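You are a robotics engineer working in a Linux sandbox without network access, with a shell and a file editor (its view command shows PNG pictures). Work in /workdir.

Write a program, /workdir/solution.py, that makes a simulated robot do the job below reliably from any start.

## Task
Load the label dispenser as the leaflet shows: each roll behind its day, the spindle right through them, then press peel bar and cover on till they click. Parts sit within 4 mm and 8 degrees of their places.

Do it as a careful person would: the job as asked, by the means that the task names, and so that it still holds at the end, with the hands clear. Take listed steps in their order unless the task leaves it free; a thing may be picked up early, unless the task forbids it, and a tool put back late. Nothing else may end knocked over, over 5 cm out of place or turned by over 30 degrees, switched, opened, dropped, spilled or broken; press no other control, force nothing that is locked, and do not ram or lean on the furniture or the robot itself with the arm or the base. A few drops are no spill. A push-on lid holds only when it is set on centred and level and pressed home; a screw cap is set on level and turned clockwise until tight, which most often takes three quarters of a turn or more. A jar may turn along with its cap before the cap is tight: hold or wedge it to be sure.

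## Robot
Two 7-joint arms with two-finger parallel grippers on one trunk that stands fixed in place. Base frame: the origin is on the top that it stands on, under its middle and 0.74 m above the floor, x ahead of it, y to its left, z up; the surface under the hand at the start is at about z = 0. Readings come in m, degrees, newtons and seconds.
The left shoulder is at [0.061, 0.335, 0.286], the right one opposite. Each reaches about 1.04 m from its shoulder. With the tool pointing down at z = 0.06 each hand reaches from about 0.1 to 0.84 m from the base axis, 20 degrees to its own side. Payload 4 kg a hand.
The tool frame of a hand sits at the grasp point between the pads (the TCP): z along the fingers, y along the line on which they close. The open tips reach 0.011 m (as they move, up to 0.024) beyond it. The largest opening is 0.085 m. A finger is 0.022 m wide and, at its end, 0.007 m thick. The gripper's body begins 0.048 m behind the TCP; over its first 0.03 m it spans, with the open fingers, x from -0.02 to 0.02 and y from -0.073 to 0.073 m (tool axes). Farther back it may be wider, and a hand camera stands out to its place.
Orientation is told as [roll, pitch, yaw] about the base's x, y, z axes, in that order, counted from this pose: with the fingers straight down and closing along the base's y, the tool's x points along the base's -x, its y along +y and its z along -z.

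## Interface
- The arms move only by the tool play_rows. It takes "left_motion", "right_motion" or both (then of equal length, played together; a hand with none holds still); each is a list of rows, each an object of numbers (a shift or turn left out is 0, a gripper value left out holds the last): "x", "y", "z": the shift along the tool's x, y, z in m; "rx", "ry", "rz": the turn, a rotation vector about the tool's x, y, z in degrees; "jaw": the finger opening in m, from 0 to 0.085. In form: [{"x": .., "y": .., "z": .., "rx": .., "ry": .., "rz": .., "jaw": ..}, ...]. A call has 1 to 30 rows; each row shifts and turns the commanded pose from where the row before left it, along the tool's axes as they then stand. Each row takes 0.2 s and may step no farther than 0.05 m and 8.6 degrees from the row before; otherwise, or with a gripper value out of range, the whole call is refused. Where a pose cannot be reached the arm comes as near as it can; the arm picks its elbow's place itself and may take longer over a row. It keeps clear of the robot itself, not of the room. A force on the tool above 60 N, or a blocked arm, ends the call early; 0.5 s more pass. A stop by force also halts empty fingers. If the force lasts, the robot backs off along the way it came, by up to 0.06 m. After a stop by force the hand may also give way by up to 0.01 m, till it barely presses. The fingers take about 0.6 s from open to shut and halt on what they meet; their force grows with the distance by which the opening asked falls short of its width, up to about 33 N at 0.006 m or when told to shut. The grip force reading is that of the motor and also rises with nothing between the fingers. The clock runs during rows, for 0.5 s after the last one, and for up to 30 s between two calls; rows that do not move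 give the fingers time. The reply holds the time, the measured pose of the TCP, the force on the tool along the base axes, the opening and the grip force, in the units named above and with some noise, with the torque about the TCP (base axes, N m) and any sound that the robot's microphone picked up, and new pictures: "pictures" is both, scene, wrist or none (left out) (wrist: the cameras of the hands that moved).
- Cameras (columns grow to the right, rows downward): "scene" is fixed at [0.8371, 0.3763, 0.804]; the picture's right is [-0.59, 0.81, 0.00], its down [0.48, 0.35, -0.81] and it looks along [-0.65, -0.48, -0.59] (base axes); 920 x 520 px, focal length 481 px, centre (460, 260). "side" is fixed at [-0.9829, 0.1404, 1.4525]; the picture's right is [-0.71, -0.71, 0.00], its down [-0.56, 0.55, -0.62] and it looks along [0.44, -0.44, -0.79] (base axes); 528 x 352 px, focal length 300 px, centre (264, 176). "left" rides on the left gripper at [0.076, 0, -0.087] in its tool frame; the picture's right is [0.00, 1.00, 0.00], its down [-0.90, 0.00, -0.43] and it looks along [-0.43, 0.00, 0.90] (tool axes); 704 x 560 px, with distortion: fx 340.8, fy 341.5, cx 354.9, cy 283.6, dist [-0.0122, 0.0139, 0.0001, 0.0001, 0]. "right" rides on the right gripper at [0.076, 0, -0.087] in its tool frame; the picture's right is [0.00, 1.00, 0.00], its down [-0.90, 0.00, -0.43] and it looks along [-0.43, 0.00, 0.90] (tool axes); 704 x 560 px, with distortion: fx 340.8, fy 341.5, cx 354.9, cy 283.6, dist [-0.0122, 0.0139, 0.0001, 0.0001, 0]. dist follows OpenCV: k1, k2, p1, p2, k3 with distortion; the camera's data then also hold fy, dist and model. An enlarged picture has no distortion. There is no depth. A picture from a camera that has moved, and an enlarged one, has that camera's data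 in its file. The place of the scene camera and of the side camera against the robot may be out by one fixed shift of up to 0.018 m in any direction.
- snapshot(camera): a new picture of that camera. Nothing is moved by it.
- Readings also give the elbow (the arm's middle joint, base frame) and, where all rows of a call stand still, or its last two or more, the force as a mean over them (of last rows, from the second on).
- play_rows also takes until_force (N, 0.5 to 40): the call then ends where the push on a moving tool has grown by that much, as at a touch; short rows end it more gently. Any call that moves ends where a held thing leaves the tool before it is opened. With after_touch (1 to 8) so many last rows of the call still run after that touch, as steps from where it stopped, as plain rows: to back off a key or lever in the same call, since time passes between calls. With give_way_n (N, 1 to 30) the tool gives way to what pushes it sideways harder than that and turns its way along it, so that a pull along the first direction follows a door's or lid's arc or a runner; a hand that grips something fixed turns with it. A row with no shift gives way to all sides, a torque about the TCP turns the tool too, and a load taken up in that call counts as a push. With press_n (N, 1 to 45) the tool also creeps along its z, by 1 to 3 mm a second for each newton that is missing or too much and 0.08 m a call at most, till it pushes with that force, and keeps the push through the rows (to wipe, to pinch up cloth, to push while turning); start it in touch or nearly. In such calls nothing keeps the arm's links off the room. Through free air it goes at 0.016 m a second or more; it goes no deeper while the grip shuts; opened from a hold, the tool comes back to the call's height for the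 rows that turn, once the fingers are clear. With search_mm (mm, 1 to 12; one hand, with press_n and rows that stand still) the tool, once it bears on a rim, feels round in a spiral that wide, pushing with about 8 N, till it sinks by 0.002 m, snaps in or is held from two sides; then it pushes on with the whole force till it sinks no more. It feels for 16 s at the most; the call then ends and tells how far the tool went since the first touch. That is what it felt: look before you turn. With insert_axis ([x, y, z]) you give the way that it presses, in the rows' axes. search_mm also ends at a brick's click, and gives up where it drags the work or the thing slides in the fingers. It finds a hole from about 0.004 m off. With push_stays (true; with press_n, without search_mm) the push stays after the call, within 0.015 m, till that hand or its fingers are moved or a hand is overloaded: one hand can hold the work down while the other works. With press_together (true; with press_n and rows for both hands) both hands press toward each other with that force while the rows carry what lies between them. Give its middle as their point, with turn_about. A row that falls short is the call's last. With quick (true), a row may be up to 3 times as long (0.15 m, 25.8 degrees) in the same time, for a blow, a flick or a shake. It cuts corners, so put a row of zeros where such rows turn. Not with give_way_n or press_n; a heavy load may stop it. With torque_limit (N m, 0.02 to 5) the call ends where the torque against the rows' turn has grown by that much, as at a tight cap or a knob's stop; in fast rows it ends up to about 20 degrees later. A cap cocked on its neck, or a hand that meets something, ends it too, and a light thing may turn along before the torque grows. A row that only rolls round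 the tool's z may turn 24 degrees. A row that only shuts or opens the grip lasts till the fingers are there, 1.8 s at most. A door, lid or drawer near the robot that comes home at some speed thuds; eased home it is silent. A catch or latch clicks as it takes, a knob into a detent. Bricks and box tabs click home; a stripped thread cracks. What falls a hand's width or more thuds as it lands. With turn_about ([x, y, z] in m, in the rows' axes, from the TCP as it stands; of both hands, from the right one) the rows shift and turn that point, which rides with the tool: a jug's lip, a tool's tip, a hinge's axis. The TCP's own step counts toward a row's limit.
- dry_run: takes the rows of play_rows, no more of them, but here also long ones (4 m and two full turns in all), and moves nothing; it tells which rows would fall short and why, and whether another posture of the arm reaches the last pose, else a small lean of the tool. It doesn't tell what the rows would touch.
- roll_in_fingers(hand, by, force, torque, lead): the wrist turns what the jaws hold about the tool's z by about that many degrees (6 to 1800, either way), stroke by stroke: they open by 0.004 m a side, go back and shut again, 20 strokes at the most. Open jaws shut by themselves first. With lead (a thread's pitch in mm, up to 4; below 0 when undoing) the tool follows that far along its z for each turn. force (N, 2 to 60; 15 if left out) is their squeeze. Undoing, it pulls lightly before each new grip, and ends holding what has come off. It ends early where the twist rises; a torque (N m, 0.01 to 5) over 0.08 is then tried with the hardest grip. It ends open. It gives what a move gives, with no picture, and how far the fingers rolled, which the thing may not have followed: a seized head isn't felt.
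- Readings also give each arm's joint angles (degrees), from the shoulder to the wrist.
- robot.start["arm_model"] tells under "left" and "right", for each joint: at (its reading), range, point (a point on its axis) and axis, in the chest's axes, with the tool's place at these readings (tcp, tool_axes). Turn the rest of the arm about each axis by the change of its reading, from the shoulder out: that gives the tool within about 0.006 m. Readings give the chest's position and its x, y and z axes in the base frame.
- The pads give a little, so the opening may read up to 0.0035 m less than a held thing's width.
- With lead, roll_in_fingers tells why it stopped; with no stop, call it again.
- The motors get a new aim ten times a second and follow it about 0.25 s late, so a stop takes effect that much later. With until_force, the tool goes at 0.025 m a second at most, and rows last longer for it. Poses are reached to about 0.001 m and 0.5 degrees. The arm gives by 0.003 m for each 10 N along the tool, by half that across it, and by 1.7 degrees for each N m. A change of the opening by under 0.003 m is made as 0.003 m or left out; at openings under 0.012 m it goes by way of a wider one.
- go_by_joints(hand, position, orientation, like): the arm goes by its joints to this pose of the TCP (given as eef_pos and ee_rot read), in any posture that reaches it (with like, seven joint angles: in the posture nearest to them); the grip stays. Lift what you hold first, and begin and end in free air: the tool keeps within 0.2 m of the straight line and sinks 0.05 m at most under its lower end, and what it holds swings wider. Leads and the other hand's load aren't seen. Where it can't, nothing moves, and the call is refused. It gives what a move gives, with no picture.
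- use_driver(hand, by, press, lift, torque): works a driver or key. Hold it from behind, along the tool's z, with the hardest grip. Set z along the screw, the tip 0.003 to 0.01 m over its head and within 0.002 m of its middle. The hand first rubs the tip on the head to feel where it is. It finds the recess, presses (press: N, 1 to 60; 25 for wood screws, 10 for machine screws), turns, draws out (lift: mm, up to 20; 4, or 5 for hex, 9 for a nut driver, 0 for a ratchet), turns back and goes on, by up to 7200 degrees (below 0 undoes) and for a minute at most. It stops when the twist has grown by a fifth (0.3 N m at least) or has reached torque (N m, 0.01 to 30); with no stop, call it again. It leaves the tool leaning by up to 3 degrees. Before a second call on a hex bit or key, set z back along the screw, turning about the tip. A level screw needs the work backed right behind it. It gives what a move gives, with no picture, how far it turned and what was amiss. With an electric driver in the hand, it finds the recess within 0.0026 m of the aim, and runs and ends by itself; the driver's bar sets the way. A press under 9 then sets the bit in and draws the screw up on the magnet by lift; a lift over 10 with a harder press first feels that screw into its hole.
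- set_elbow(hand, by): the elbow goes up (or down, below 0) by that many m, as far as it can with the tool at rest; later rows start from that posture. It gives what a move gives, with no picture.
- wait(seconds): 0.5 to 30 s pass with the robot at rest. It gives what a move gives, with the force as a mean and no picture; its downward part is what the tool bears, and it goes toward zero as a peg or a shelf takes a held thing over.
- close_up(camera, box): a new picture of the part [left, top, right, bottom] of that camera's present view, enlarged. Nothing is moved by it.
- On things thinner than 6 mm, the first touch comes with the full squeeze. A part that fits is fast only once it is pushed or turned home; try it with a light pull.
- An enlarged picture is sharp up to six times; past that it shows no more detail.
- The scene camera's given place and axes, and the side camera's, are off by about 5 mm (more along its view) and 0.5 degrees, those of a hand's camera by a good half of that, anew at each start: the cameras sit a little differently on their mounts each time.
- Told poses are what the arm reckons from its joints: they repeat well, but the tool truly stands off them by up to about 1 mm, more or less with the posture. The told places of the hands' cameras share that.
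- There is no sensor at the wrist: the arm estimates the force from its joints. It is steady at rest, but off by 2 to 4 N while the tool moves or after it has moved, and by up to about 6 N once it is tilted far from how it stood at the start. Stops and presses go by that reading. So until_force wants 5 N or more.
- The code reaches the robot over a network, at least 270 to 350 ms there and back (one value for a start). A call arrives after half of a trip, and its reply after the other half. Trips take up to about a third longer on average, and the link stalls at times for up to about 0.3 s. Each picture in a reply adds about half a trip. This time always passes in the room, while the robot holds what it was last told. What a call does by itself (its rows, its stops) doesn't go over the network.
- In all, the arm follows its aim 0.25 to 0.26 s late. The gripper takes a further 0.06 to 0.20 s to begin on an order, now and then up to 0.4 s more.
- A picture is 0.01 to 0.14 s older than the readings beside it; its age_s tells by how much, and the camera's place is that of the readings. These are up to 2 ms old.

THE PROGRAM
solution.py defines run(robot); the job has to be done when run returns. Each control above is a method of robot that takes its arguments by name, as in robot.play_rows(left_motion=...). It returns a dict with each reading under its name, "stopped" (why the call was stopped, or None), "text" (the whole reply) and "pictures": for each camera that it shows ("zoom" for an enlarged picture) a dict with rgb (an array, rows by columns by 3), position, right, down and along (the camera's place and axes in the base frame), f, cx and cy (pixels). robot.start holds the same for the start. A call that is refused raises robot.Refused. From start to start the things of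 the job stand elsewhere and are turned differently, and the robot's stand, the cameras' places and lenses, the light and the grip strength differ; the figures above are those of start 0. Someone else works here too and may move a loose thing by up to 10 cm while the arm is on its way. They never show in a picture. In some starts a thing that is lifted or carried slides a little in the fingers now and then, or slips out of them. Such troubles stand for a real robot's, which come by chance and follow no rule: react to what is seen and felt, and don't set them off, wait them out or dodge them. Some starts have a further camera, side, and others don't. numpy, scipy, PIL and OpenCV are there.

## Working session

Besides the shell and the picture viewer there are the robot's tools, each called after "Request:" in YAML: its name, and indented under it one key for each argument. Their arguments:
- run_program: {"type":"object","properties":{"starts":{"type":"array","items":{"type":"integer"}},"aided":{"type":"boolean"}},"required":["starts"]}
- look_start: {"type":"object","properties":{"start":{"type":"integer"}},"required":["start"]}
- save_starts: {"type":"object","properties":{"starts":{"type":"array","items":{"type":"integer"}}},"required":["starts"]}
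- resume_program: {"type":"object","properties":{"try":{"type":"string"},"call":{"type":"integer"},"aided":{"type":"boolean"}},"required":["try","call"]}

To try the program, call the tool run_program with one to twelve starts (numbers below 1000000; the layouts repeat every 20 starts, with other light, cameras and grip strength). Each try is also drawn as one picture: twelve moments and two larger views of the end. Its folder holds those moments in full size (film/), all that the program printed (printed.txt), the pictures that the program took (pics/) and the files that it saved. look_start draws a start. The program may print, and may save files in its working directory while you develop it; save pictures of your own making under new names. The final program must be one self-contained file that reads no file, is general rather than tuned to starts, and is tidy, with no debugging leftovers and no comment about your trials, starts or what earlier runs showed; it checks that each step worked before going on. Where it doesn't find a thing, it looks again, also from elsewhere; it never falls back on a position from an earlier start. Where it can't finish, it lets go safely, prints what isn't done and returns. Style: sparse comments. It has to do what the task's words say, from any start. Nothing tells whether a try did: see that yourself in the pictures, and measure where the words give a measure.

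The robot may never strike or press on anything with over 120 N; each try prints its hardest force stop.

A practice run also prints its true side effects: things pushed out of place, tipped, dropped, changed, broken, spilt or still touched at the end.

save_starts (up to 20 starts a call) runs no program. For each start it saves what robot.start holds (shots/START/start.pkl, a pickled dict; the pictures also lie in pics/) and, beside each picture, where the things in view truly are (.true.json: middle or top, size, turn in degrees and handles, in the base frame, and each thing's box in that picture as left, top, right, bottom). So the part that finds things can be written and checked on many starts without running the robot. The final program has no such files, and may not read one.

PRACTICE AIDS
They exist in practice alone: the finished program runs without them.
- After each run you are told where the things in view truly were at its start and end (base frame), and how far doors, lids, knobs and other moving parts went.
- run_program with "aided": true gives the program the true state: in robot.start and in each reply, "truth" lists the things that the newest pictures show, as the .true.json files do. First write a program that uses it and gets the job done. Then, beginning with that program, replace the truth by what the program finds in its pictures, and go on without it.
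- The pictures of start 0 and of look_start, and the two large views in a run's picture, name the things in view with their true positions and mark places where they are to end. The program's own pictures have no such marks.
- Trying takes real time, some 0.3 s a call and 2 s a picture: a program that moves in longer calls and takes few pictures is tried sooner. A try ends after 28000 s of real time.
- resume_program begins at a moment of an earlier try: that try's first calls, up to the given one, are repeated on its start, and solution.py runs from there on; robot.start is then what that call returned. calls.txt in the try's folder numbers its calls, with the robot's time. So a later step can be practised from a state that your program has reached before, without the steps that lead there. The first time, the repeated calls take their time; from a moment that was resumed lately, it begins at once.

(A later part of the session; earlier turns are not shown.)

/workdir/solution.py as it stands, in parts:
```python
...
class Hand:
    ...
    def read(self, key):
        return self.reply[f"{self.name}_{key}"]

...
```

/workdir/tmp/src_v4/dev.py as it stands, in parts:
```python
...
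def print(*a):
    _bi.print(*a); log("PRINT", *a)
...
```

```bash
cd /workdir && sed -n 561,1060p solution.py
```

```text
        line = np.arange(0.03, self.tip - 0.012, 0.008)[:, None] * X
        knob, rod = (points[free], tangents[free], outward[free], self.colour), (line, X + 0 * line, Y + 0 * line, "steel")
        return [knob] if self.in_dispenser else [knob, rod]


# ---------------------------------------------------------------- fitting the things to pictures

def match_edges(thing, pose, view, reach):
    """The thing's edge points that were found, their pixels and normals, and how many should show."""
    rows, shown = [(np.zeros((0, 3)), np.zeros((0, 2)), np.zeros((0, 2)))], 0
    for points, tangents, outward, colour in thing.edges(apply(inv(pose), view.eye)):
        if len(points):
            pixels, normals, found, visible = view.find_edges(
                apply(pose, points), tangents @ pose[:3, :3].T, outward @ pose[:3, :3].T, colour, reach)
            rows.append((points[found], pixels[found], normals[found]))
            shown += visible.sum()
    return (*(np.concatenate(column) for column in zip(*rows)), shown)


def edge_errors(match, lens, camera, pose):
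    points, pixels, normals, _ = match
    return ((project(lens, camera, apply(pose, points)) - pixels) * normals).sum(1)


def soften(errors):
    return np.sign(errors) * np.sqrt(np.log1p(errors ** 2))


def fit(thing, pose, views, slack, reaches=(3, 2, 1)):
    """Refine a pose; slack is its doubt along and about its own axes (mm, degrees).

    Returns the pose and the share of the thing's edges in view that are where it says.
    """
    slack = np.array(slack) * [MM, MM, MM, *[np.pi / 180] * 3]
    start, x = pose, np.zeros(6)
    grain = [max(0.5, view.scale(pose[:3, 3]) * 0.2 * MM) for view in views]
    cameras = [view.camera for view in views]
    for reach in reaches:
        matches = [match_edges(thing, pose, view, reach * MM) for view in views]
        if sum(len(match[0]) for match in matches) < 10:
            return pose, 0.0

        def errors(x, widen):
            moved = start @ from_step(x * slack)
            return np.concatenate([edge_errors(match, view.lens, camera, moved) / (size * widen)
                                   for match, view, camera, size in zip(matches, views, cameras, grain)])

        x = least_squares(lambda x: np.r_[soften(errors(x, reach)), x], x, method="lm", max_nfev=70, xtol=1e-4, ftol=1e-4).x
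        pose = start @ from_step(x * slack)
    return pose, (abs(errors(x, 1)) < 2).sum() / max(sum(match[3] for match in matches), 30)


def best(fits):
    return max(fits, key=lambda found: found[1], default=(None, 0.0))


def fit_in_depth(part, pose, views):
    """Fit a part to two views, from starts that the first view cannot tell apart."""
    def lowered(pose):
        return [shift(*(d * MM * unit(pose[:3, 3] - views[0].eye))) @ pose for d in (-24, -16, -8, 8, 16, 24)]

    def tilted(pose):
        axis = unit(np.cross(X, apply(inv(pose), views[0].eye)))
        return [pose @ turn(axis, degrees) for degrees in (-18, -12, -6, 6, 12, 18)]

    def slid(pose):
        return [pose @ shift(d * MM) for d in (-27, -18, -9, 9, 18, 27)]

    found, least_tilt = (None, 0.0), 1 if part.rolled == 180 else 0.04
    for vary in (lambda pose: [pose], lowered, tilted, slid, lowered, tilted, slid):
        if found[1] < part.sure:
            fits = [fit(part, levelled(start, least_tilt), views, (6, 6, 8, 0, 5 * (least_tilt < 1), 5), (6, 4, 2, 1.5))
                    for start in vary(pose)]
            found = best([found, *(new for new in fits if part.plausible(new[0], views[0]))])
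            pose = found[0] if found[1] > 0.5 else pose
    if isinstance(part, Cover) and found[1] > 0:  # it may lie canted on something
        canted = best(fit(part, found[0] @ turn(X, cant), views, (6, 6, 8, 8, 5, 5), (6, 4, 2, 1.5)) for cant in (-15, 15))
        found = canted if canted[1] > found[1] + 0.1 else found
    return found


def calibrate(hand, dispenser, pose, views):
    """Find how the camera sits on the hand from several views of the dispenser; gives the dispenser's pose."""
    matches = []
    for view in views:
        guesses = [guess for guess in (pose, find_dispenser(dispenser, view)[0]) if guess is not None]
        seen, quality = best(fit(dispenser, guess, [view], (10, 10, 5, 0.5, 0.5, 2), (5, 3, 2, 1)) for guess in guesses)
        if quality > 0.45 and gap(seen, pose)[0] < 0.03:
            matches.append((view, match_edges(dispenser, seen, view, 1 * MM)))
    if len(matches) < 3:
        return None
    pose = at_height(pose, PLATE_TOP)
    mount_slack = np.array([0.004] * 3 + [0.004] * 3)
    pose_slack = np.array([0.01, 0.01, 0.0005, 0, 0, 0.03])
    view_slack = np.array([0.0003] * 3 + [0.005, 0.005, 0.001])

    def errors(x):
        mount, moved = from_step(x[:6] * mount_slack), pose @ from_step(x[6:12] * pose_slack)
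        terms = [edge_errors(match, view.lens, view.told @ mount, moved @ from_step(own * view_slack)) / 0.6
                 for (view, match), own in zip(matches, x[12:].reshape(-1, 6))]
        return np.r_[np.concatenate(terms), x]

    x = least_squares(errors, np.zeros(12 + 6 * len(matches))).x
    x = least_squares(errors, x, loss="soft_l1").x
    hand.mount = from_step(x[:6] * mount_slack)
    return pose @ from_step(x[6:12] * pose_slack)


def find_dispenser(dispenser, view):
    """Search a picture for the day strip."""
    spots = [(i, view.at_level(blob.mean(0), PLATE_TOP)) for i in (0, 1, 2, 4, 5)
             for blob in view.blobs(DAYS[i][1], PLATE_TOP, 50e-6, 0.004)]
    cell = box_corners((-0.012, -0.006, 0, 0.006, 0.012), (-0.007, 0.007), (0,))
    guesses = []
    for (i, a), (j, b) in combinations(spots, 2):
        if i < j and abs(np.linalg.norm(b - a) - (j - i) * BAY_PITCH) < 0.007:
            yaw = np.degrees(np.arctan2(*(b - a)[1::-1]))
            for y in (STRIP_Y, AXIS_Y):
                pose = flat(*(a + b) / 2, yaw) @ shift(-bay_x((i + j) / 2), -y)
                score = sum(view.values(view.map(colour), apply(pose, cell + (bay_x(k), STRIP_Y, 0))).mean()
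                            for k, (_, colour) in enumerate(DAYS))
                score += sum(view.values(view.map("black"), apply(pose, cell + (bay_x(k), -0.028, 0))).mean()
                             for k in range(7)) / 4
                guesses.append((score, pose))
    fits = [fit(dispenser, pose, [view], (5, 5, 3, 0, 0, 3), (4, 3, 2, 1)) for pose in best_distinct(guesses, 1.2, 4)]
    return best(found for found in fits if view.sees(apply(found[0], cell * (8, 1, 1) + STRIP_Y * Y)).mean() > 0.5)


def best_distinct(guesses, least, count):
    """The poses of the best (score, pose) pairs, without near twins."""
    poses = []
    for score, pose in sorted(guesses, key=lambda guess: -guess[0]):
        if score > least and all(max(np.divide(gap(pose, other), (0.005, 4))) > 1 for other in poses):
            poses.append(pose)
    return poses[:count]


def silhouette_match(view, thing, posture, pixel, span):
    """Slide the thing's silhouette over the picture near a pixel; gives the score and the pose."""
    pose = pose_of(view.at_level(pixel, posture[2, 3]), posture[:3, :3])
    scale = view.scale(pose[:3, 3])
    shrink = min(1.0, 1 / (scale * MM))
    shape = view.hull(apply(pose, thing.solid))[:, 0]
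    low, high = shape.min(0) - int(0.006 * scale), shape.max(0) + int(0.006 * scale)
    if (high - low).max() > 2500:
        return 0.0, pose
    body = np.zeros((shrink * (high - low))[::-1].astype(int) + 1, np.float32)
    cv2.fillConvexPoly(body, np.round(shrink * (shape - low)).astype(np.int32), 1)
    ring = cv2.dilate(body, np.ones((9, 9))) - body
    margin = int(span * scale * shrink) + 1
    grid = np.mgrid[-margin:body.shape[0] + margin, -margin:body.shape[1] + margin].T.swapaxes(0, 1)[..., ::-1]
    crop = sample(view.map(thing.colour), low + grid / shrink)
    scores = cv2.matchTemplate(crop, body / body.sum() - ring / max(ring.sum(), 1), cv2.TM_CCORR)
    _, score, _, corner = cv2.minMaxLoc(scores)
    return score, pose_of(view.at_level(pixel + (np.array(corner) - margin) / shrink, posture[2, 3]), posture[:3, :3])


def rod_direction(view, pose):
    """Turn a knob's pose toward the rod that sticks out of it."""
    band = box_corners(np.linspace(0.025, 0.2, 36), np.linspace(-0.009, 0.009, 19), (0,))
    scores = []
    for yaw in np.arange(0, 360, 0.75):
        pixels = view.project(apply(flat(*pose[:3, 3], yaw), band)).reshape(36, 19, 2)
        clear = sample(view.clear, pixels).min(1) > 0.99
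        changes = np.diff(sample(view.image, pixels)[clear], axis=1)
        scores.append(np.linalg.norm(np.median(changes, 0), axis=1).sum() if clear.sum() > 8 else 0)
    return flat(*pose[:3, 3], 0.75 * np.argmax(scores))


def spot_part(thing, view):
    """Poses at which a picture may show the part, the likeliest first."""
    guesses = []
    for blob in view.blobs(thing.colour, 0.035, thing.area, 0.004):
        middle = view.at_level(blob.mean(0), 0.035)
        spread, axes = np.linalg.eigh(np.cov(blob.T) + 1e-6 * np.eye(2))
        length = np.sqrt(12 * spread[1]) / view.scale(middle)
        size = np.linalg.norm(np.ptp(thing.solid, axis=0))
        if 0.3 * size < length < 2.6 * size and on_worktop(middle):
            ahead = view.at_level(blob.mean(0) + 5 * axes[:, 1], 0.035) - middle
            bearing = np.degrees(np.arctan2(ahead[1], ahead[0]))
            span = 0.012 + abs(length - size) / 2
            found = [silhouette_match(view, thing, posture, blob.mean(0), span) for posture in thing.postures(bearing)]
            guesses += sorted(found, key=lambda guess: -guess[0])[:4 if isinstance(thing, Roll) else 1]
    fits = []
    for pose in best_distinct(guesses, 0.2, 8):
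        if isinstance(thing, Spindle):
            pose = rod_direction(view, pose)
        fits.append(fit(thing, pose, [view], thing.slack, (4, 3, 2, 1.5)))
    return sorted((found for found in fits if not isinstance(thing, Roll) or thing.plausible(found[0], view)),
                  key=lambda found: -found[1])


def on_worktop(point):
    return 0.08 < point[0] < 0.55 and abs(point[1]) < 0.8


# ---------------------------------------------------------------- the arms

WRIST = 0.3095                  # from the wrist's centre to the grasp point
UPPER_ARM, FOREARM = 0.4208, 0.3143


def yaw_and_lean(tool):
    """A tool's orientation as a turn about the vertical followed by a lean."""
    lean = np.cross(-Z, tool[:3, 2])
    lean = unit(lean) * np.arctan2(np.linalg.norm(lean), -tool[2, 2])
    return yaw_of(from_step(np.r_[0, 0, 0, -lean]) @ tool @ TOOL_DOWN), lean


def safe_height(tool):
    """Above this the hand is clear of the parts and of the leaflet, which leans back at the rear of the worktop."""
    return float(np.clip(1.4 * (tool[0, 3] - 0.35), 0.1, 0.3))


def tool_pose(position, yaw, lean=(0, 0, 0)):
    return from_step(np.r_[position, lean]) @ turn(Z, yaw) @ TOOL_DOWN


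class Hand:
    def __init__(self, robot, name):
        self.robot, self.name = robot, name
        self.side = 1 if name == "left" else -1
        self.reply = robot.start
        self.aim = self.pose
        self.home = tool_pose((0.45, self.side * 0.45, 0.28), self.side * 90)
        self.held = self.holds = self.origin = None  # the thing, its pose in the tool's frame, where to put it down
        self.clicked = False
        model = robot.start["arm_model"][name]["point"]
        self.shoulder = np.r_[model[0][:2], model[1][2]] + robot.start["chest position"]
        picture = robot.start["pictures"].get(name) or robot.snapshot(camera=name)["pictures"][name]
        self.lens = picture
        self.bracket = inv(self.pose) @ camera_pose(picture)
        self.mount = np.eye(4)
        self.gain = white_balance(picture["rgb"])

    def read(self, key):
        return self.reply[f"{self.name}_{key}"]

    @property
    def pose(self):
        axes = Rotation.from_euler("xyz", self.read("ee_rot"), degrees=True).as_matrix()
        return pose_of(self.read("eef_pos"), axes) @ TOOL_DOWN

    @property
    def opening(self):
        return self.read("gripper_width")

    @property
    def force(self):
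        return np.array(self.read("contact_force"))

    def wrist(self, tool):
        return apply(tool, -WRIST * Z) - self.shoulder

    def bearing(self, tool):
        x, y, _ = self.wrist(tool)
        return np.degrees(np.arctan2(y, x))

    def twist(self, tool):
        """The last joint's angle at this pose, with the elbow up."""
        return wrap(180 + self.side * (self.bearing(tool) - yaw_and_lean(tool)[0]))

    def ease(self, tool):
        """Degrees that the arm has to spare: before the upper arm stands upright or the elbow is folded shut."""
        wrist = self.wrist(tool)
        span = np.linalg.norm(wrist)
        shoulder, elbow = np.degrees(np.arccos(np.clip(
            [(UPPER_ARM ** 2 + span ** 2 - FOREARM ** 2) / (2 * UPPER_ARM * span),
             (span ** 2 - UPPER_ARM ** 2 - FOREARM ** 2) / (2 * UPPER_ARM * FOREARM)], -1, 1)))
        return min(np.degrees(np.arccos(wrist[2] / span)) - shoulder - 9, 142 - elbow)

    def reaches(self, tool):
        return self.ease(tool) > 0 and np.linalg.norm(self.wrist(tool)) < 0.715 and abs(self.twist(tool)) < 155

    def eased(self, tool, pivot=None, least=0.0):
        """The pose, leant away from the shoulder about a point as far as the arm needs."""
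        pivot = tool[:3, 3] if pivot is None else pivot
        axis = unit(np.cross(Z, pivot - self.shoulder))
        for lean in np.arange(0, 40, 0.5):
            pose = shift(*pivot) @ turn(axis, lean) @ shift(*-pivot) @ tool
            if self.ease(pose) >= least:
                break
        return pose

    def play(self, poses, jaw=None, force=None):
        """Run through the poses; False if a straight move, guarded by a force, met something."""
        for first in range(0, len(poses), 30):
            start, rows = self.aim, []
            for pose in poses[first:first + 30]:
                step = to_step(inv(self.aim) @ pose) * [1, 1, 1, *[180 / np.pi] * 3]
                rows.append(dict(zip(("x", "y", "z", "rx", "ry", "rz"), step.tolist())))
                self.aim = pose
            if jaw is not None and first == 0:
                rows[0]["jaw"] = float(jaw)
            try:
                self.reply = self.robot.play_rows(**{f"{self.name}_motion": rows}, **({"until_force": force} if force else {}))
            except self.robot.Refused:
                self.aim = start
                raise
            stopped = self.reply["stopped"] or ""
            distance, angle = gap(self.aim, self.pose)
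            touched = "row's line" in self.reply["text"]
            short = not touched and (stopped or "out of reach" in self.reply["text"] or angle > 5
                                     or distance > (0.025 if force else 0.012))
            self.clicked |= any(sound in self.reply["text"].partition("heard")[2] for sound in ("snap", "click"))
            if touched:
                way = (self.aim - start)[:3, 3]
                self.aim = between(start, self.aim, way @ (self.pose - start)[:3, 3] / max(way @ way, 1e-8))
            elif short:
                self.aim = self.pose
            if self.held and ("left the tool" in stopped or self.opening < 0.004):
                self.held.pose = at_height(self.aim @ self.holds, self.held.pose[2, 3])
                self.held = None
                raise Failed("it slipped out of the fingers")
            if "left the tool" in stopped:
                return self.line(poses[-1], 0.008, jaw, force)
            if short:
                raise Failed(f"the {self.name} arm did not get there")
            if touched:
                return False
        return True

    def line(self, goal, step=0.02, jaw=None, force=None):
        return self.play(steps(self.aim, goal, step, 5), jaw, force)

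    def settle(self):
        """At rest, the robot's commanded pose is about where the tool is."""
        spin = max(0.0, 1 - 0.7 / max(gap(self.aim, self.pose)[1], 0.1))
        self.aim = pose_of(between(self.aim, self.pose, 0.6)[:3, 3], between(self.aim, self.pose, spin)[:3, :3])

    def feel(self, goal, force=7, step=0.005):
        """Go toward the goal until something is met twice running; gives the distance left."""
        for _ in range(2):
            if self.line(goal, step, force=force) or gap(self.aim, goal)[0] < 0.004:
                break
        return gap(self.aim, goal)[0]

    def rise(self, height, step=0.015):
        if self.aim[2, 3] < height - 0.002:
            goal = at_height(self.aim, height)
            self.line(self.eased(goal) if height > 0.125 else goal, step)

    def route(self, goal, pace):
        """Eased poses to the goal, turning the way the wrist allows."""
        start = self.aim
        (yaw0, lean0), (yaw1, lean1) = yaw_and_lean(start), yaw_and_lean(goal)
        joint = self.read("joint angles")[6]
        twist = joint + wrap(self.twist(start) - joint)
        sweep = self.bearing(goal) - self.bearing(start) - self.side * (self.twist(goal) - twist)
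        sweep += wrap(yaw1 - yaw0 - sweep)
        angle = np.hypot(sweep, np.degrees(np.linalg.norm(lean1 - lean0)))
        count = int(max(gap(start, goal)[0] / 0.028, angle / 6.2) / pace) + 3
        least = min(0.0, self.ease(start), self.ease(goal)) - 0.1
        speed = np.minimum(1, np.minimum(np.arange(count) + 0.5, count - 0.5 - np.arange(count)) / 2.5)
        poses = [self.eased(tool_pose(start[:3, 3] + s * (goal - start)[:3, 3], yaw0 + s * sweep, lean0 + s * (lean1 - lean0)),
                            least=least) for s in np.cumsum(speed) / speed.sum()]
        return [pose for a, b in zip([start] + poses, poses) for pose in steps(a, b, 0.045, 8.4)]

    def travel(self, goal, jaw=None, pace=1.0):
        self.play(self.route(goal, pace), jaw)

    def set_jaw(self, opening):
        self.play([self.aim], jaw=opening)
        return self.opening

    def park(self):
        if gap(self.aim, self.home)[0] > 0.02:
            self.rise(0.14, 0.03)
            self.travel(self.home, jaw=0.085)

    def elbow_up(self, goal):
        """Go by the joints to a pose in free air, in the posture that the other moves count on."""
        like = [-self.side * self.bearing(goal), 20, 0, 110, 0, 50, self.twist(goal)]
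        angles = Rotation.from_matrix((goal @ TOOL_DOWN)[:3, :3]).as_euler("xyz", degrees=True)
        try:
            self.reply = self.robot.go_by_joints(hand=self.name, position=goal[:3, 3].tolist(),
                                                 orientation=angles.tolist(), like=[float(a) for a in like])
            self.aim = self.pose if self.reply["stopped"] else goal
        except self.robot.Refused:
            self.travel(goal)

    def view_pose(self, target, distance, slant, yaw, swing):
        """The tool's pose whose camera looks at the target, slant degrees off the vertical and swung about it."""
        camera = self.bracket @ self.mount
        pitch = np.degrees(np.arctan2(-camera[0, 2], camera[2, 2]))
        tool = swing @ turn(Z, self.side * yaw) @ turn(Y, pitch - slant) @ TOOL_DOWN
        while True:
            pose = self.eased(shift(*(target - apply(tool @ camera, distance * Z))) @ tool, target, 2.0)
            if pose[2, 3] >= safe_height(pose):
                return pose
            distance += 0.02

    def look(self, points=None):
        """A picture, enlarged to the given points if there are any."""
        self.settle()
        size = np.array(self.lens["rgb"].shape[1::-1])
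        if points is not None:
            seen = project(self.lens, self.aim @ self.bracket @ self.mount, points)
            low, high = np.clip(seen.min(0) - 14, 0, size), np.clip(seen.max(0) + 14, 0, size)
            extent = size * max(((high - low) / size).max(), 0.25)
            if extent[0] < 0.85 * size[0]:
                low = np.clip((low + high - extent) / 2, 0, size - extent)
                reply = self.robot.close_up(camera=self.name, box=[int(v) for v in (*low, *(low + extent))])
                return View(self, reply["pictures"]["zoom"])
        return View(self, self.robot.snapshot(camera=self.name)["pictures"][self.name])

    def look_at(self, target, distance, slant, points=None, yaw=90, swing=np.eye(4)):
        pose = self.view_pose(np.asarray(target), distance, slant, yaw, swing)
        self.rise(min(0.12, pose[2, 3]))
        self.travel(pose, jaw=None if self.held else 0.085)
        joints = self.read("joint angles")
        if joints[1] < 2 or abs(joints[2]) > 45:
            self.elbow_up(pose)
        return self.look(points)


# ---------------------------------------------------------------- the job

CARRY = 0.07        # a carried part's lowest point
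RUN_UP = 0.255      # the spindle's way from before the Sunday wall to its place
# Stretches of that way, as the distance left and the step: slow into the two walls.
THREADING = ((0.24, 0.004), (0.222, 0.0015), (0.18, 0.005), (0.14, 0.005), (0.1, 0.005), (0.06, 0.005), (0.018, 0.005),
             (-0.003, 0.0015), (-1, 0.0015))
MEETING_POINT = (0.41, 0.0, 0.26)
LOOKOUTS = [(x, y) for x in (0.3, 0.2, 0.42) for y in (0.3, -0.3, 0.0, 0.15, -0.15, 0.45, -0.45, 0.6, -0.6)]


class Job:
    def __init__(self, robot):
        self.robot = robot
        self.hands = self.left, self.right = Hand(robot, "left"), Hand(robot, "right")
        self.dispenser = Dispenser()
        self.rolls = [Roll(day) for day in range(7)]
        self.spindle, self.bar, self.cover = Spindle(), PeelBar(), Cover()
        self.parts = [*self.rolls, self.spindle, self.bar, self.cover]
        self.clutter = np.zeros((0, 2))
        self.calibrated = set()
        self.troubles = Failed, robot.Refused, ValueError, cv2.error

    def use(self, hand):
        """Take the other hand out of the way."""
        for other in self.hands:
            if other is not hand and not other.held:
                other.park()
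        return hand

    def hand_for(self, point, preferred):
        return self.use(preferred if preferred.side * point[1] > -0.17 else self.hands[preferred is self.left])

    # ---- finding

    def survey(self):
        """Look over both sides for the dispenser and for what stands round it."""
        views = [self.use(hand).look_at((0.3, hand.side * 0.22, 0), 0.4, 0) for hand in (self.right, self.left)]
        pose, quality = best(find_dispenser(self.dispenser, view) for view in views)
        if quality > 0.35:
            self.dispenser.pose = at_height(pose, PLATE_TOP)
        rims = [view.at_level(pixel, BOARD_TOP)[:2] for view in views for blob in view.blobs("wood", BOARD_TOP, 30e-4)
                for pixel in cv2.convexHull(blob.astype(np.float32))[:, 0]]
        self.clutter = np.reshape([point for point in rims if on_worktop(point)], (-1, 2))

    def see_dispenser(self, hand):
        """Measure the dispenser's pose as this hand reckons it."""
        dispenser = self.dispenser
        near = dispenser.pose[:2, 3] if dispenser.pose is not None else (0.3, 0)
        for spot in [None, near, *sorted(LOOKOUTS, key=lambda spot: np.hypot(*np.subtract(spot, near)))[:8]]:
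            pose = dispenser.pose
            if spot is not None:
                pose, quality = find_dispenser(dispenser, self.use(hand).look_at((*spot, 0), 0.38, 0))
            if pose is None:
                continue
            pose = at_height(pose, PLATE_TOP)
            target = apply(pose, (0, -0.02, 0))
            view = self.use(hand).look_at(target, 0.27, 5, apply(pose, dispenser.corners * (1, 1, 0)))
            pose, quality = fit(dispenser, pose, [view], (6, 6, 0.7 if hand in self.calibrated else 4, 0, 0, 2), (7, 4, 2, 1))
            if quality > 0.5:
                dispenser.pose = pose
                return view
        raise Failed("the dispenser is not to be seen")

    def calibrate(self, hand):
        self.see_dispenser(hand)
        pose = self.dispenser.pose
        points = apply(pose, box_corners((-0.11, 0.11), (-0.065, 0.04), (0,)))
        views = [hand.look_at(pose[:3, 3], 0.29, slant, points, yaw) for yaw, slant in ((20, 0), (190, 10), (110, 20))]
        pose = calibrate(hand, self.dispenser, pose, views)
        if pose is None:
            raise Failed("the dispenser does not show well")
        self.dispenser.pose = pose
        self.calibrated.add(hand)

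    def inspect(self, part, guess):
        """Measure a part from two sides near where it is thought to be."""
        def around(pose):
            return np.concatenate([apply(pose, part.corners) + d for d in box_corners((-0.02, 0.02), (-0.02, 0.02), (0,))])

        part.lay(0)
        middle = apply(guess, part.corners.mean(0))
        hand = self.hand_for(middle, self.left if part in self.rolls else self.right)
        distance = 0.24 if part in self.rolls else 0.28
```

```bash
cd /workdir && sed -n 1061,1400p solution.py
```

```text
        slender = part in (self.spindle, self.bar) and middle[0] < 0.38
        slant, swing = (0, self.swing_out(hand, guess, 28)) if slender else (28, np.eye(4))
        first = hand.look_at(middle, distance, slant, around(guess), swing=swing)
        part.in_dispenser = self.inside(part, guess)
        found = [fit(part, guess, [first], part.slack, (4, 3, 2, 1.5))]
        if found[0][1] < 0.8:
            found += spot_part(part, first)
        pose, quality = best(found)
        if quality < 0.4:
            return None, 0.0
        second = hand.look_at(apply(pose, part.corners.mean(0)), distance, 0, around(pose))
        part.in_dispenser = self.inside(part, pose)
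        found = None, 0.0
        for rolled in part.lays:
            if found[1] < part.sure:
                part.lay(rolled)
                measured, quality = fit_in_depth(part, pose, [first, second])
                found = best([found, ((hand, rolled, measured), quality)])
        return found

    def inside(self, part, pose):
        """Whether this is a roll that lies in the dispenser's trough."""
        trough = box_corners((-WALL_X, WALL_X), (0.012, 0.04), (0.015, 0.045))
        return part in self.rolls and box_distance(trough, (inv(self.dispenser.pose) @ pose)[None, :3, 3]) < 0

    @staticmethod
    def swing_out(hand, pose, degrees):
        """A turn about a part's long axis that takes the hand away from its shoulder."""
        axis = pose[:3, 0]
        return turn(axis, degrees * np.sign(np.cross(axis, Z) @ (pose[:3, 3] - hand.shoulder)))

    def find(self, part):
        """Measure the part's pose; gives the hand that is to take it."""
        found = self.inspect(part, part.pose) if part.pose is not None else (None, 0.0)
        near = part.pose[:2, 3] if part.pose is not None else (0.3, 0.3 if part in self.rolls else -0.3)
        spots, tried = [near, *sorted(LOOKOUTS, key=lambda spot: np.hypot(*np.subtract(spot, near)))], []
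        for count, spot in enumerate(spots):
            if found[1] > (0.7 if count < 6 else 0.55):
                break
            spot = np.r_[spot, 0.02]
            hand = self.hand_for(spot, self.left if part in self.rolls else self.right)
            view = hand.look_at(spot, 0.36, 15, spot + box_corners((-0.15, 0.15), (-0.17, 0.17), (0,)))
            for other in self.parts:
                if other is not part and other.pose is None and (other in self.rolls) == (part in self.rolls):
                    other.pose = next((pose for pose, quality in spot_part(other, view) if quality > 0.5), None)
            for pose in best_distinct([(quality, pose) for pose, quality in spot_part(part, view)], 0.3, 2):
                if found[1] <= 0.7 and sum(gap(pose, other)[0] < 0.03 for other in tried) < 2:
                    tried.append(pose)
                    found = best([found, self.inspect(part, pose)])
        if found[1] < 0.5:
            raise Failed("it is not to be seen")
        hand, rolled, pose = found[0]
        part.lay(90 if part in self.rolls and abs(pose[2, 0]) > 0.7 else rolled)
        part.pose = levelled(pose) if abs(pose[2, 1]) < 0.07 else pose
        part.in_dispenser = self.inside(part, pose)
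        return self.use(hand)

    # ---- the dispenser's place

    def working_pose(self):
        """Between the boards, with the Sunday end toward the right hand."""
        def merit(pose):
            room = np.linalg.norm(self.clutter - pose[:2, 3], axis=1).min(initial=0.17)
            return room - 0.1 * gap(pose, self.dispenser.pose)[0]
        return max((flat(0.255, y, PLATE_TOP, -90) for y in np.arange(-0.15, 0.22, 0.005)), key=merit)

    def stand_dispenser(self):
        dispenser = self.dispenser
        self.see_dispenser(self.left)
        start, goal = dispenser.pose, self.working_pose()
        distance, angle = gap(start, goal)
        if distance < 0.015 and angle < 3:
            return
        sweep = wrap(yaw_of(goal) - yaw_of(start))
        count = int(abs(sweep) / 4) + 1
        turning = [shift(z=0.015) @ goal @ turn(Z, sweep * (k / count - 1)) for k in range(count + 1)]

        def strain(option):
            hand, grip = option
            tools = [pose @ grip for pose in [start, *turning]]
            cramped = -min(0, *(hand.ease(tool) for tool in tools))
            return max(abs(hand.twist(tool)) for tool in tools) + 50 * cramped + 20 * (hand is self.right)

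        hand, grip = min(product(self.hands, (dispenser.grip, dispenser.grip @ turn(Z, 180))), key=strain)
        self.use(hand).travel(shift(z=0.07) @ start @ grip, jaw=0.08)
        for height in (0.03, 0.0):
            if hand.feel(shift(z=height) @ start @ grip) > 0.003:
                raise Failed("the fingers met something")
            if fit(dispenser, start, [hand.look()], (2, 2, 1, 0, 0, 1))[1] < 0.3:
                raise Failed("it has been moved")
        hand.held, hand.origin, hand.holds = dispenser, start, inv(grip)
        if abs(hand.set_jaw(0) - dispenser.width) > 0.005:
            raise Failed("the grip missed")
        hand.line(shift(z=0.015) @ hand.aim, 0.004)
        hand.line(turning[0] @ grip, 0.008)
        hand.origin = dispenser.pose = goal
        hand.play([pose @ grip for pose in turning])
        hand.line(goal @ grip, 0.003)
        self.release(hand, 0.08)
        self.see_dispenser(hand)
        if gap(dispenser.pose, goal)[0] > 0.015:
            raise Failed("it did not end where it should")

    # ---- taking and letting go

    def room(self, part, tool):
        """How far the hand, opened for a part, is from the other things and from what it has met there before."""
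        points, tip = apply(tool, hand_points(part.width + part.margin / 2)), tip_reach(part.width)
        met = box_corners((-0.014, 0.014), (-0.07, 0.07), (tip, tip + 0.04))
        return min(*(thing.distance(apply(inv(thing.pose), points)) for thing in [self.dispenser, *self.parts]
                     if thing is not part and thing.pose is not None),
                   *(box_distance(met, apply(inv(bump), points)) for bump in part.bumps), 0.1)

    def choose_grip(self, hand, part):
        """The hand (this one if it can reach), the part's pose and the tool's pose in that frame."""
        pose = part.pose
        if part.reversible and (inv(self.seat(part)) @ pose)[0, 0] < 0:
            pose = pose @ turn(Z, 180)
        cradled = abs(pose[2, 3] - part.height) < 0.005 and abs(pose[2, 0]) < 0.04
        floor = BOARD_TOP + 0.001 + pose[2, 3] - part.height if cradled else part.lowest(pose)
        points = hand_points(part.width)

        def cost(way):
            tool = way[0] @ way[1]
            placed = tool if part.rolled else self.seat(part) @ way[1]
            if not hand.reaches(tool) or apply(tool, points)[:, 2].min() < floor:
                return np.inf
            leans = [np.degrees(np.linalg.norm(yaw_and_lean(end)[1])) for end in (tool, placed)]
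            tight = sum(max(0.001 - self.room(part, end), 0) for end in (tool, tool @ shift(z=-0.03), placed))
            return leans[0] + 2 * leans[1] + 5000 * tight + 1500 * tool[2, 3] + 200 * abs(way[1][0, 3]) + 5 * (placed[1, 0] * hand.side > 0) \
                + 0.02 * (abs(hand.twist(tool)) + abs(hand.twist(placed))) + 200 * (abs(hand.twist(placed)) > 160)

        for hand in (hand, self.hands[hand is self.left]):
            way = min(part.ways_to_hold(pose), key=cost)
            if cost(way) < np.inf:
                return self.use(hand), *way
        raise Failed("it lies out of reach")

    def grasp(self, hand, part, pose, grip):
        hover = pose @ grip @ shift(z=-0.075)
        opening = min(part.width + part.margin, 0.085)
        hand.travel(hand.eased(at_height(hover, max(hover[2, 3], safe_height(hover)))), jaw=opening)
        if hand.aim[2, 3] > hover[2, 3] + 0.01:
            hand.feel(hover, step=0.008)
        for height in (0.04, 0.0):
            if hand.feel(pose @ grip @ shift(z=-height), step=0.008) > 0.003:
                part.bumps += (hand.pose,)
                if not height and part.lowest(pose) < 0.004:
                    self.shove_clear(hand, part)
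                raise Failed("the fingers met something")
            view = hand.look(apply(pose, part.corners))
            for other in self.hands:
                if other.held:
                    view.hide(other.pose, other.opening)
            seen, quality = fit(part, pose, [view], (2, 2, 1.5, 0, 0.1, 1), (4, 3, 2, 1))
            if quality < 0.3 or gap(seen, pose)[0] > 0.006:
                raise Failed("it has been moved")
            pose = seen
        holds = inv(hand.pose) @ pose
        holds[1, 3] = 0
        if abs(hand.set_jaw(0) - part.width) > 0.004:
            hand.set_jaw(opening)
            raise Failed("the grip missed")
        hand.held, hand.holds, hand.origin, part.bumps = part, holds, pose, ()

    def shove_clear(self, hand, part):
        """With the open fingers, shove a part that lies on the worktop away from the nearest board."""
        away, across = hand.aim[:2, 3] - self.clutter, unit(hand.aim[:3, 1] * (1, 1, 0))
        away = away[np.linalg.norm(away, axis=1) < 0.2]
        if len(away) and len(part.bumps) < 3:
            shove = shift(*np.copysign(0.016, away.mean(0) @ across[:2]) * across)
            hand.line(shift(z=0.002) @ hand.aim)
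            hand.line(shove @ hand.aim, 0.002, force=8)
            part.pose = shove @ part.pose

    def lift(self, hand, part, height=CARRY):
        lowest = part.lowest(hand.aim @ hand.holds)
        hand.line(shift(z=0.012) @ hand.aim, 0.004)
        hand.line(hand.eased(shift(z=max(height - 0.012 - lowest, 0.01)) @ hand.aim, least=-6), 0.012)

    def pick(self, part):
        """Take a part up, the right way up; gives the hand that holds it."""
        hand, pose, grip = self.choose_grip(self.find(part), part)
        self.grasp(hand, part, pose, grip)
        part.in_dispenser = False
        self.lift(hand, part)
        for _ in range(4):
            if not part.roll_in_grip(hand.opening):
                return hand
            hand = self.pass_over(hand, part, part.roll_in_grip(hand.opening))
        raise Failed("it cannot be turned the right way up")

    def pass_over(self, giver, part, degrees):
        """Pass a part to the other hand, which takes it from so many degrees round its long axis."""
        taker = self.hands[giver is self.left]
        level = tool_pose(MEETING_POINT, 180)
        giver.rise(0.18)
        giver.travel(pose_of(level[:3, 3], giver.aim[:3, :3]), pace=0.8)
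        giver.travel(level, pace=0.8)
        giver.line(level @ turn(X, -giver.side * degrees / 2))
        self.check_hold(giver, part)
        part.lay(0)
        self.grasp(taker, part, *part.way_to_take_over(giver.pose @ giver.holds, giver.pose, -giver.side * degrees))
        giver.held, part.upside_down = None, False
        giver.set_jaw(part.width + 0.02)
        giver.line(giver.aim @ shift(z=-0.08))
        giver.park()
        taker.holds = min((taker.holds, taker.holds @ turn(Z, 180)),
                          key=lambda holds: abs(taker.twist(self.seat(part) @ inv(holds))))
        taker.origin = at_height(self.dispenser.pose @ shift(y=0.11), -part.lowest(np.eye(4)))
        taker.line(tool_pose(taker.aim[:3, 3], yaw_and_lean(taker.aim)[0]))
        taker.line(shift(-0.06, 0, -0.08) @ taker.aim)
        return taker

    def release(self, hand, opening):
        hand.held = None
        hand.set_jaw(min(opening, 0.085))
        hand.line(shift(z=0.012) @ hand.aim, 0.006)
        hand.line(shift(z=0.063) @ hand.aim, 0.02)

    def let_go_safely(self):
        for hand in sorted(self.hands, key=lambda hand: bool(hand.held)):
            thing = hand.held
            if thing:
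                if thing is self.spindle and thing.in_dispenser:
                    self.withdraw(hand)
                down = self.holding_at(hand, hand.origin)
                if gap(hand.aim, at_height(down, hand.aim[2, 3]))[0] > 0.02:
                    hand.rise(max(down[2, 3] + 0.065, 0.115))
                    hand.travel(at_height(down, hand.aim[2, 3]), pace=0.7)
                hand.feel(shift(z=-0.002) @ down)
                thing.pose = hand.origin
                self.release(hand, thing.width + 0.01)
            elif hand.aim[2, 2] > -0.8:
                hand.line(hand.aim @ shift(z=-0.06), 0.01)
                hand.park()
            hand.rise(0.14)

    # ---- setting parts in

    def seat(self, part):
        return self.dispenser.pose @ part.seat

    def sits(self, part, views):
        seat = self.seat(part)
        part.in_dispenser = True
        pose, quality = fit(part, seat, views, (3, 3, 1, 0, 1, 2), (4, 3, 2, 1))
        (along, across, above), angle = offset(pose, seat)
        return quality > 0.35 and abs(along) < 0.0035 and abs(across) < 0.006 and abs(above) < 0.005 and angle < 6

    def confirm(self, part, hand):
        """Whether a part has been set in and is seen to sit there."""
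        part.done = part.done and self.sits(part, [self.see_dispenser(hand)])
        return part.done

    @staticmethod
    def holding_at(hand, pose, run=0.0):
        """The tool's pose that holds the part at a pose, a round one leant as the arm needs for a run along it."""
        def ease(tool):
            return min(hand.ease(shift(*(s * pose[:3, 0])) @ tool) for s in np.linspace(0, run, 6))

        tools = [pose @ turn(X, lean) @ inv(hand.holds) for lean in sorted(range(-14, 15, 2), key=abs)]
        if not isinstance(hand.held, (Roll, Spindle)):
            return tools[0]
        return next((tool for tool in tools if ease(tool) > -1), max(tools, key=ease))

    def check_hold(self, hand, part):
        """Measure how the part sits in the fingers: it may have slid and, if the picture clearly says so, tilted."""
        def search(slides, tilts, slack, asides=(0,)):
            return best(fit(part, view.tool @ shift(aside * MM, 0, slide * MM) @ hand.holds @ turn(Y, tilt), [view],
                            (4, 1, 3, cant, slack, 0.5), (4, 3, 2, 1)) for slide, tilt, aside in product(slides, tilts, asides))

        view, cant = hand.look(), 8 * (part is self.cover and hand.opening > part.width + 0.001)
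        straight, tilted = (search((0, 4, 8, 12), (0,), slack) for slack in (0, 4))
        if max(straight[1], tilted[1]) < 0.65:
            tilted = best([tilted, search((0, 7, 14, 21), (-48, -36, -24, -12, 12, 24, 36, 48), 8, (-8, 0, 8))])
        held, quality = tilted if tilted[1] > straight[1] + 0.2 else straight
        if quality < 0.45:
            raise Failed("it has shifted in the fingers")
        hand.holds = inv(view.tool) @ held
        return view

    def check_dispenser(self, views):
        pose, quality = fit(self.dispenser, self.dispenser.pose, views, (1.5, 1.5, 0.3, 0, 0, 0.1), (4, 2, 1))
        if quality < 0.25:
            raise Failed("the dispenser has been moved")
        self.dispenser.pose = pose

    def bring_over(self, hand, part, height):
        """Hold a part above its seat and look at both; gives the tool's pose that seats it."""
        goal = self.holding_at(hand, self.seat(part))
        hand.rise(goal[2, 3] + height)
        over = at_height(goal, hand.aim[2, 3])
        if part not in self.rolls:  # lengthwise over the dispenser
            axis = self.seat(part)[:3, 0]
            hand.travel(hand.eased(shift(*(axis * (axis @ (hand.aim - over)[:3, 3]))) @ over, least=-4), pace=0.8)
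        hand.travel(over, pace=0.8)
        if hand.aim[2, 3] > goal[2, 3] + height + 0.005 and hand.feel(shift(z=height) @ goal, step=0.008) > 0.003:
            raise Failed("something is in the way")
        self.check_dispenser([self.check_hold(hand, part)])
        return self.holding_at(hand, self.seat(part))

    def load_roll(self, roll):
        if self.confirm(roll, self.left):
            return
        hand = self.pick(roll)
        goal = self.bring_over(hand, roll, 0.063)
        hand.line(shift(z=0.055) @ goal, 0.004)
        if hand.feel(shift(z=-0.001) @ goal, 6, 0.005) > 0.007:
            raise Failed("it does not go down into its bay")
        roll.pose, roll.done, self.dispenser.empty = self.seat(roll), True, False
        self.release(hand, roll.width + 0.01)
        if not self.confirm(roll, hand):
            raise Failed("it does not sit in its bay")

    def line_up(self, hand):
        """Bring the held spindle into line with its holes, as seen from several sides by the other hand."""
        spindle, dispenser, other = self.spindle, self.dispenser, self.hands[hand is self.left]
        for _ in range(3):
            hand.settle()
            held = hand.pose @ hand.holds
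            region = np.r_[apply(held, spindle.corners), apply(dispenser.pose, box_corners((-0.03, 0.11), (-0.065, 0), (0,)))]
            views = [other.look_at(apply(held, (0.19, 0, 0)), 0.27, -8, region, swing=turn(Y, degrees))
                     for degrees in (39, 26, 13, 0)]
            for view in views:
                view.hide(hand.pose, hand.opening)
            starts = [held @ turn(Z, yaw) @ turn(Y, tilt) for yaw, tilt in ((0, 0), (0, 1.5), (0, -1.5), (0.7, 0), (-0.7, 0))]
            held, quality = best(fit(spindle, start, views, (1.5, 1.5, 2, 0, 6, 0.7), (25, 12, 6, 3, 2)) for start in starts)
            if quality < 0.3:
                raise Failed("it has shifted in the fingers")
            self.check_dispenser(views)
            hand.holds = inv(hand.pose) @ held
            wanted = self.seat(spindle) @ shift(-RUN_UP)
            hand.line(self.holding_at(hand, wanted, RUN_UP), 0.003)
            if abs(apply(inv(wanted) @ held, spindle.tip * X)[1:]).max() < 0.008:
                return other.park()
        raise Failed("it does not stay in line")

    def thread(self, hand):
        """Slide the held spindle home, yielding sideways; where it snags, draw back and aim the tip a little aside."""
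```

```bash
cd /workdir && sed -n 1401,1700p solution.py
```

```text
        def to_go():
            return -(inv(seat) @ hand.aim @ hand.holds)[0, 3]

        def tool(back, yaw=0, tilt=0):
            pivot = back if back < self.spindle.tip - 0.025 else 0
            aimed = seat @ shift(pivot - back) @ turn(Z, yaw) @ turn(Y, -tilt) @ shift(-pivot)
            return aimed @ lean @ inv(hand.holds)

        seat, idle = self.seat(self.spindle), hand.force
        self.spindle.in_dispenser = True
        lean = pose_of(axes=(inv(seat) @ self.holding_at(hand, seat @ shift(-to_go()), to_go()) @ hand.holds)[:3, :3])
        for aside in product((0, 0.7, -0.7), (0, 0.7, -0.7, 1.4)):
            stalls = 0
            while stalls < 2:
                before = to_go()
                end, step = next(stretch for stretch in THREADING if stretch[0] < before - 0.002)
                hand.line(tool(before, *aside), 0.003)
                hand.line(tool(end, *aside), 0.0015 if stalls or any(aside) else step, force=7)
                stalls += before - to_go() < 0.0015
                if to_go() < (0.0045 if stalls else 0.001):
                    return
                sideways = (hand.force - idle) @ seat[:3, :3] * (0, 1, 1)
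                if np.linalg.norm(sideways) > 4:
                    seat = seat @ shift(*(0.3 * MM * sideways))
            hand.line(tool(min(to_go() + 0.012, RUN_UP), *aside), 0.004)
        raise Failed("it does not go through")

    def withdraw(self, hand):
        """Draw the held spindle out of the dispenser."""
        held = hand.aim @ hand.holds
        inserted = RUN_UP + offset(held, self.seat(self.spindle))[0][0]
        hand.line(shift(*(-inserted * held[:3, 0])) @ hand.aim, 0.006)
        self.spindle.in_dispenser = False

    def find_knob(self, hand):
        """Measure the spindle near where it was let go in the dispenser; gives how far it stands out, if it is there."""
        def pointing_in(knob):
            return levelled(pose_of(knob, np.outer(unit(apply(seat, max(0.016, 0.1 - out) * X) - knob), X)))

        spindle, seat = self.spindle, self.seat(self.spindle)
        knob, out = spindle.pose[:3, 3], -offset(spindle.pose, seat)[0][0]
        views = [hand.look_at(knob, 0.24, 0, swing=self.swing_out(hand, seat, swing)) for swing in (28, 0)]
        starts = apply(at_height(pose_of(knob, seat[:3, :3]), 0), MM * box_corners(range(-30, 31, 10), (-10, 0, 10), (10, 22, 34)))
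        pose, quality = best(fit(spindle, pointing_in(start), views, (6, 4, 4, 0, 0.3, 0.3), (6, 4, 2, 1.5)) for start in starts)
        if quality < 0.4:
            return None
        spindle.pose = pointing_in(pose[:3, 3])
        return -offset(pose, seat)[0][0]

    def knob_gap(self, hand):
        """How far the spindle's knob stands off the Sunday wall."""
        spindle = self.spindle
        view = hand.look_at(apply(self.seat(spindle), (-0.005, 0, 0)), 0.22, 0)
        self.check_dispenser([view])
        pose, quality = fit(spindle, self.seat(spindle), [view], (8, 2, 0.5, 0, 0.3, 0.3), (9, 5, 3, 1.5))
        if quality < 0.4:
            raise Failed("its knob is not at the wall")
        return -offset(pose, self.seat(spindle))[0][0]

    def poke(self, hand, start, end, force):
        """Come down with shut fingers and push along a line."""
        hand.travel(hand.eased(at_height(start, max(start[2, 3] + 0.03, 0.125))), jaw=0)
        if hand.feel(start, step=0.008) < 0.003:
            hand.line(end, 0.0015, force=force)
        hand.line(start, 0.004)
        hand.rise(0.13)

    def bring_spindle(self):
        """Hold the spindle in line before the Sunday wall; gives the hand."""
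        spindle = self.spindle
        hand = self.pick(spindle)
        start = self.holding_at(hand, self.seat(spindle) @ shift(-RUN_UP), RUN_UP)
        if gap(hand.aim, start)[1] > 45:
            hand.rise(0.3)
        hand.travel(at_height(start, hand.aim[2, 3]), pace=0.7)
        if hand.feel(start) > 0.003:
            raise Failed("something is in the way")
        self.line_up(hand)
        return hand

    def insert_spindle(self):
        spindle, hand = self.spindle, self.use(self.right)
        out = self.find_knob(hand) if spindle.in_dispenser else None
        if out is None:
            hand = self.bring_spindle()
        elif out > 0.008:
            hand, pose, grip = self.choose_grip(hand, spindle)
            self.grasp(hand, spindle, pose, grip)
            hand.origin = at_height(self.seat(spindle) @ shift(-RUN_UP), 0.01)
        if hand.held:
            self.thread(hand)
            self.check_dispenser([hand.look()])
            spindle.pose = self.seat(spindle)
            self.release(hand, spindle.width + 0.008)
        for allowed in (0.002, 0.0027, 0.0032):
            out = self.knob_gap(hand)
            if out < allowed:
                return
            home = self.seat(spindle) @ shift(-0.022, 0, tip_reach(0) - 0.005) @ turn(Z, 180) @ TOOL_DOWN
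            home, axis = hand.eased(home, spindle.pose[:3, 3]), self.seat(spindle)[:3, 0]
            self.poke(hand, shift(*(-(out + 0.008) * axis)) @ home, shift(*(0.002 * axis)) @ home, 6)
        raise Failed("it does not go right home")

    def hook_in(self, hand, goal):
        """Dip the peel bar's Monday end into its clip and slide it to the stop, so that the other end clears its own."""
        def tool(along, above, tilt=4):
            return end @ shift(along * MM, 0, above * MM) @ turn(Y, -tilt) @ inv(end) @ goal

        end = self.seat(self.bar) @ shift(-0.112)
        hand.line(tool(4, 19), 0.004)
        hand.feel(tool(4, 1.5), 7, 0.004)
        hand.line(tool(-2.8, 1.5), 0.0015)
        hand.line(tool(-2.4, 1.5, 1.5), 0.0015)
        return tool(-2, 0, 0)

    def press_on(self, part):
        if self.confirm(part, self.right):
            return
        hand = self.pick(part)
        goal = self.bring_over(hand, part, 0.03)
        hand.clicked = False
        if part is self.bar:
            goal = self.hook_in(hand, goal)
        else:
            hand.line(shift(z=0.022) @ goal, 0.004)
        if hand.feel(goal, 8, 0.004) > 0.008:
            raise Failed("it does not go down on its place")
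        for force in (30, 40):
            if not hand.clicked:
                hand.line(shift(z=-0.017) @ goal, 0.0015, force=force)
                hand.line(at_height(hand.aim, hand.pose[2, 3]), 0.003)
        part.pose, part.done = self.seat(part), hand.clicked
        self.release(hand, part.width + 0.006)
        if not hand.clicked:
            top = pose_of(apply(part.pose, (0.007 + tip_reach(0)) * Z), levelled(goal @ TOOL_DOWN, 1)[:3, :3]) @ TOOL_DOWN
            self.poke(hand, shift(z=0.008) @ top, shift(z=-0.02) @ top, 40)
        part.done = hand.clicked
        if not part.done:
            part.upside_down = part is self.bar  # it looks the same either way up, but clicks only one way
            raise Failed("it does not click")
        if not self.confirm(part, hand):
            raise Failed("it does not sit in its place")

    # ---- the whole

    def attempt(self, what, step, *arguments):
        for again in range(8):
            try:
                if again:
                    self.let_go_safely()
                    self.regain()
                return step(*arguments)
            except self.troubles as trouble:
                print(f"{what}: {trouble}")
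        raise Failed(what)

    def regain(self):
        """After a mishap, make sure of where the dispenser stands."""
        if self.spindle.in_dispenser:
            self.see_dispenser(self.right)
        elif len(self.calibrated) == 2:
            self.stand_dispenser()

    def prepare(self):
        for hand in self.hands:
            hand.line(at_height(hand.aim, max(hand.aim[2, 3], 0.32)), 0.03)
            hand.elbow_up(hand.home)
        self.survey()

    def check_rolls(self):
        view = self.see_dispenser(self.left)
        for roll in self.rolls:
            roll.done = roll.done and self.sits(roll, [view])

    def work(self):
        self.attempt("first look", self.prepare)
        for hand in (self.right, self.left):
            self.attempt("camera check", self.calibrate, hand)
        self.attempt("dispenser", self.stand_dispenser)
        for _ in range(3):
            for roll in self.rolls:
                if not roll.done:
                    self.attempt(roll.name, self.load_roll, roll)
            self.attempt("rolls", self.check_rolls)
            if all(roll.done for roll in self.rolls):
                break
        else:
            raise Failed("rolls")
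        self.attempt("dispenser", self.stand_dispenser)
        self.attempt("spindle", self.insert_spindle)
        self.spindle.done = True
        for part in (self.bar, self.cover):
            self.attempt(part.name, self.press_on, part)


def run(robot):
    job = Job(robot)
    try:
        job.work()
    except Failed:
        print("Not done:", ", ".join(part.name for part in job.parts if not part.done))
    for step in (job.let_go_safely, job.left.park, job.right.park):
        try:
            step()
        except job.troubles as trouble:
            print(f"clearing the hands: {trouble}")
```

```bash
cd /workdir && cp -r src tmp/src_v5 && python3 - <<'E'
import ast,re
s=open('solution.py').read()
t=ast.parse(s)
names=set()
for n in ast.walk(t):
    if isinstance(n,(ast.FunctionDef,ast.ClassDef)): names.add(n.name)
    if isinstance(n,ast.Name) and isinstance(n.ctx,ast.Store): names.add(n.id)
    if isinstance(n,ast.Attribute) and isinstance(n.ctx,ast.Store): names.add(n.attr)
for n in sorted(names):
    c=len(re.findall(r'\b'+n+r'\b',s))
    if c<2: print('unused',n)
print(max(len(l) for l in s.splitlines()), len(s.splitlines()))
print([ (i+1,len(l)) for i,l in enumerate(s.splitlines()) if len(l)>125])
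E
grep -n "open(\|import \|pickle\|truth" solution.py
```

```text
142 1606
[(434, 127), (478, 133), (856, 127), (915, 127), (1035, 126), (1190, 142), (1331, 128), (1382, 126), (1387, 126), (1443, 131), (1444, 129)]
2:from itertools import combinations, product
4:import cv2
5:import numpy as np
6:from scipy.optimize import least_squares
7:from scipy.spatial.transform import Rotation
```

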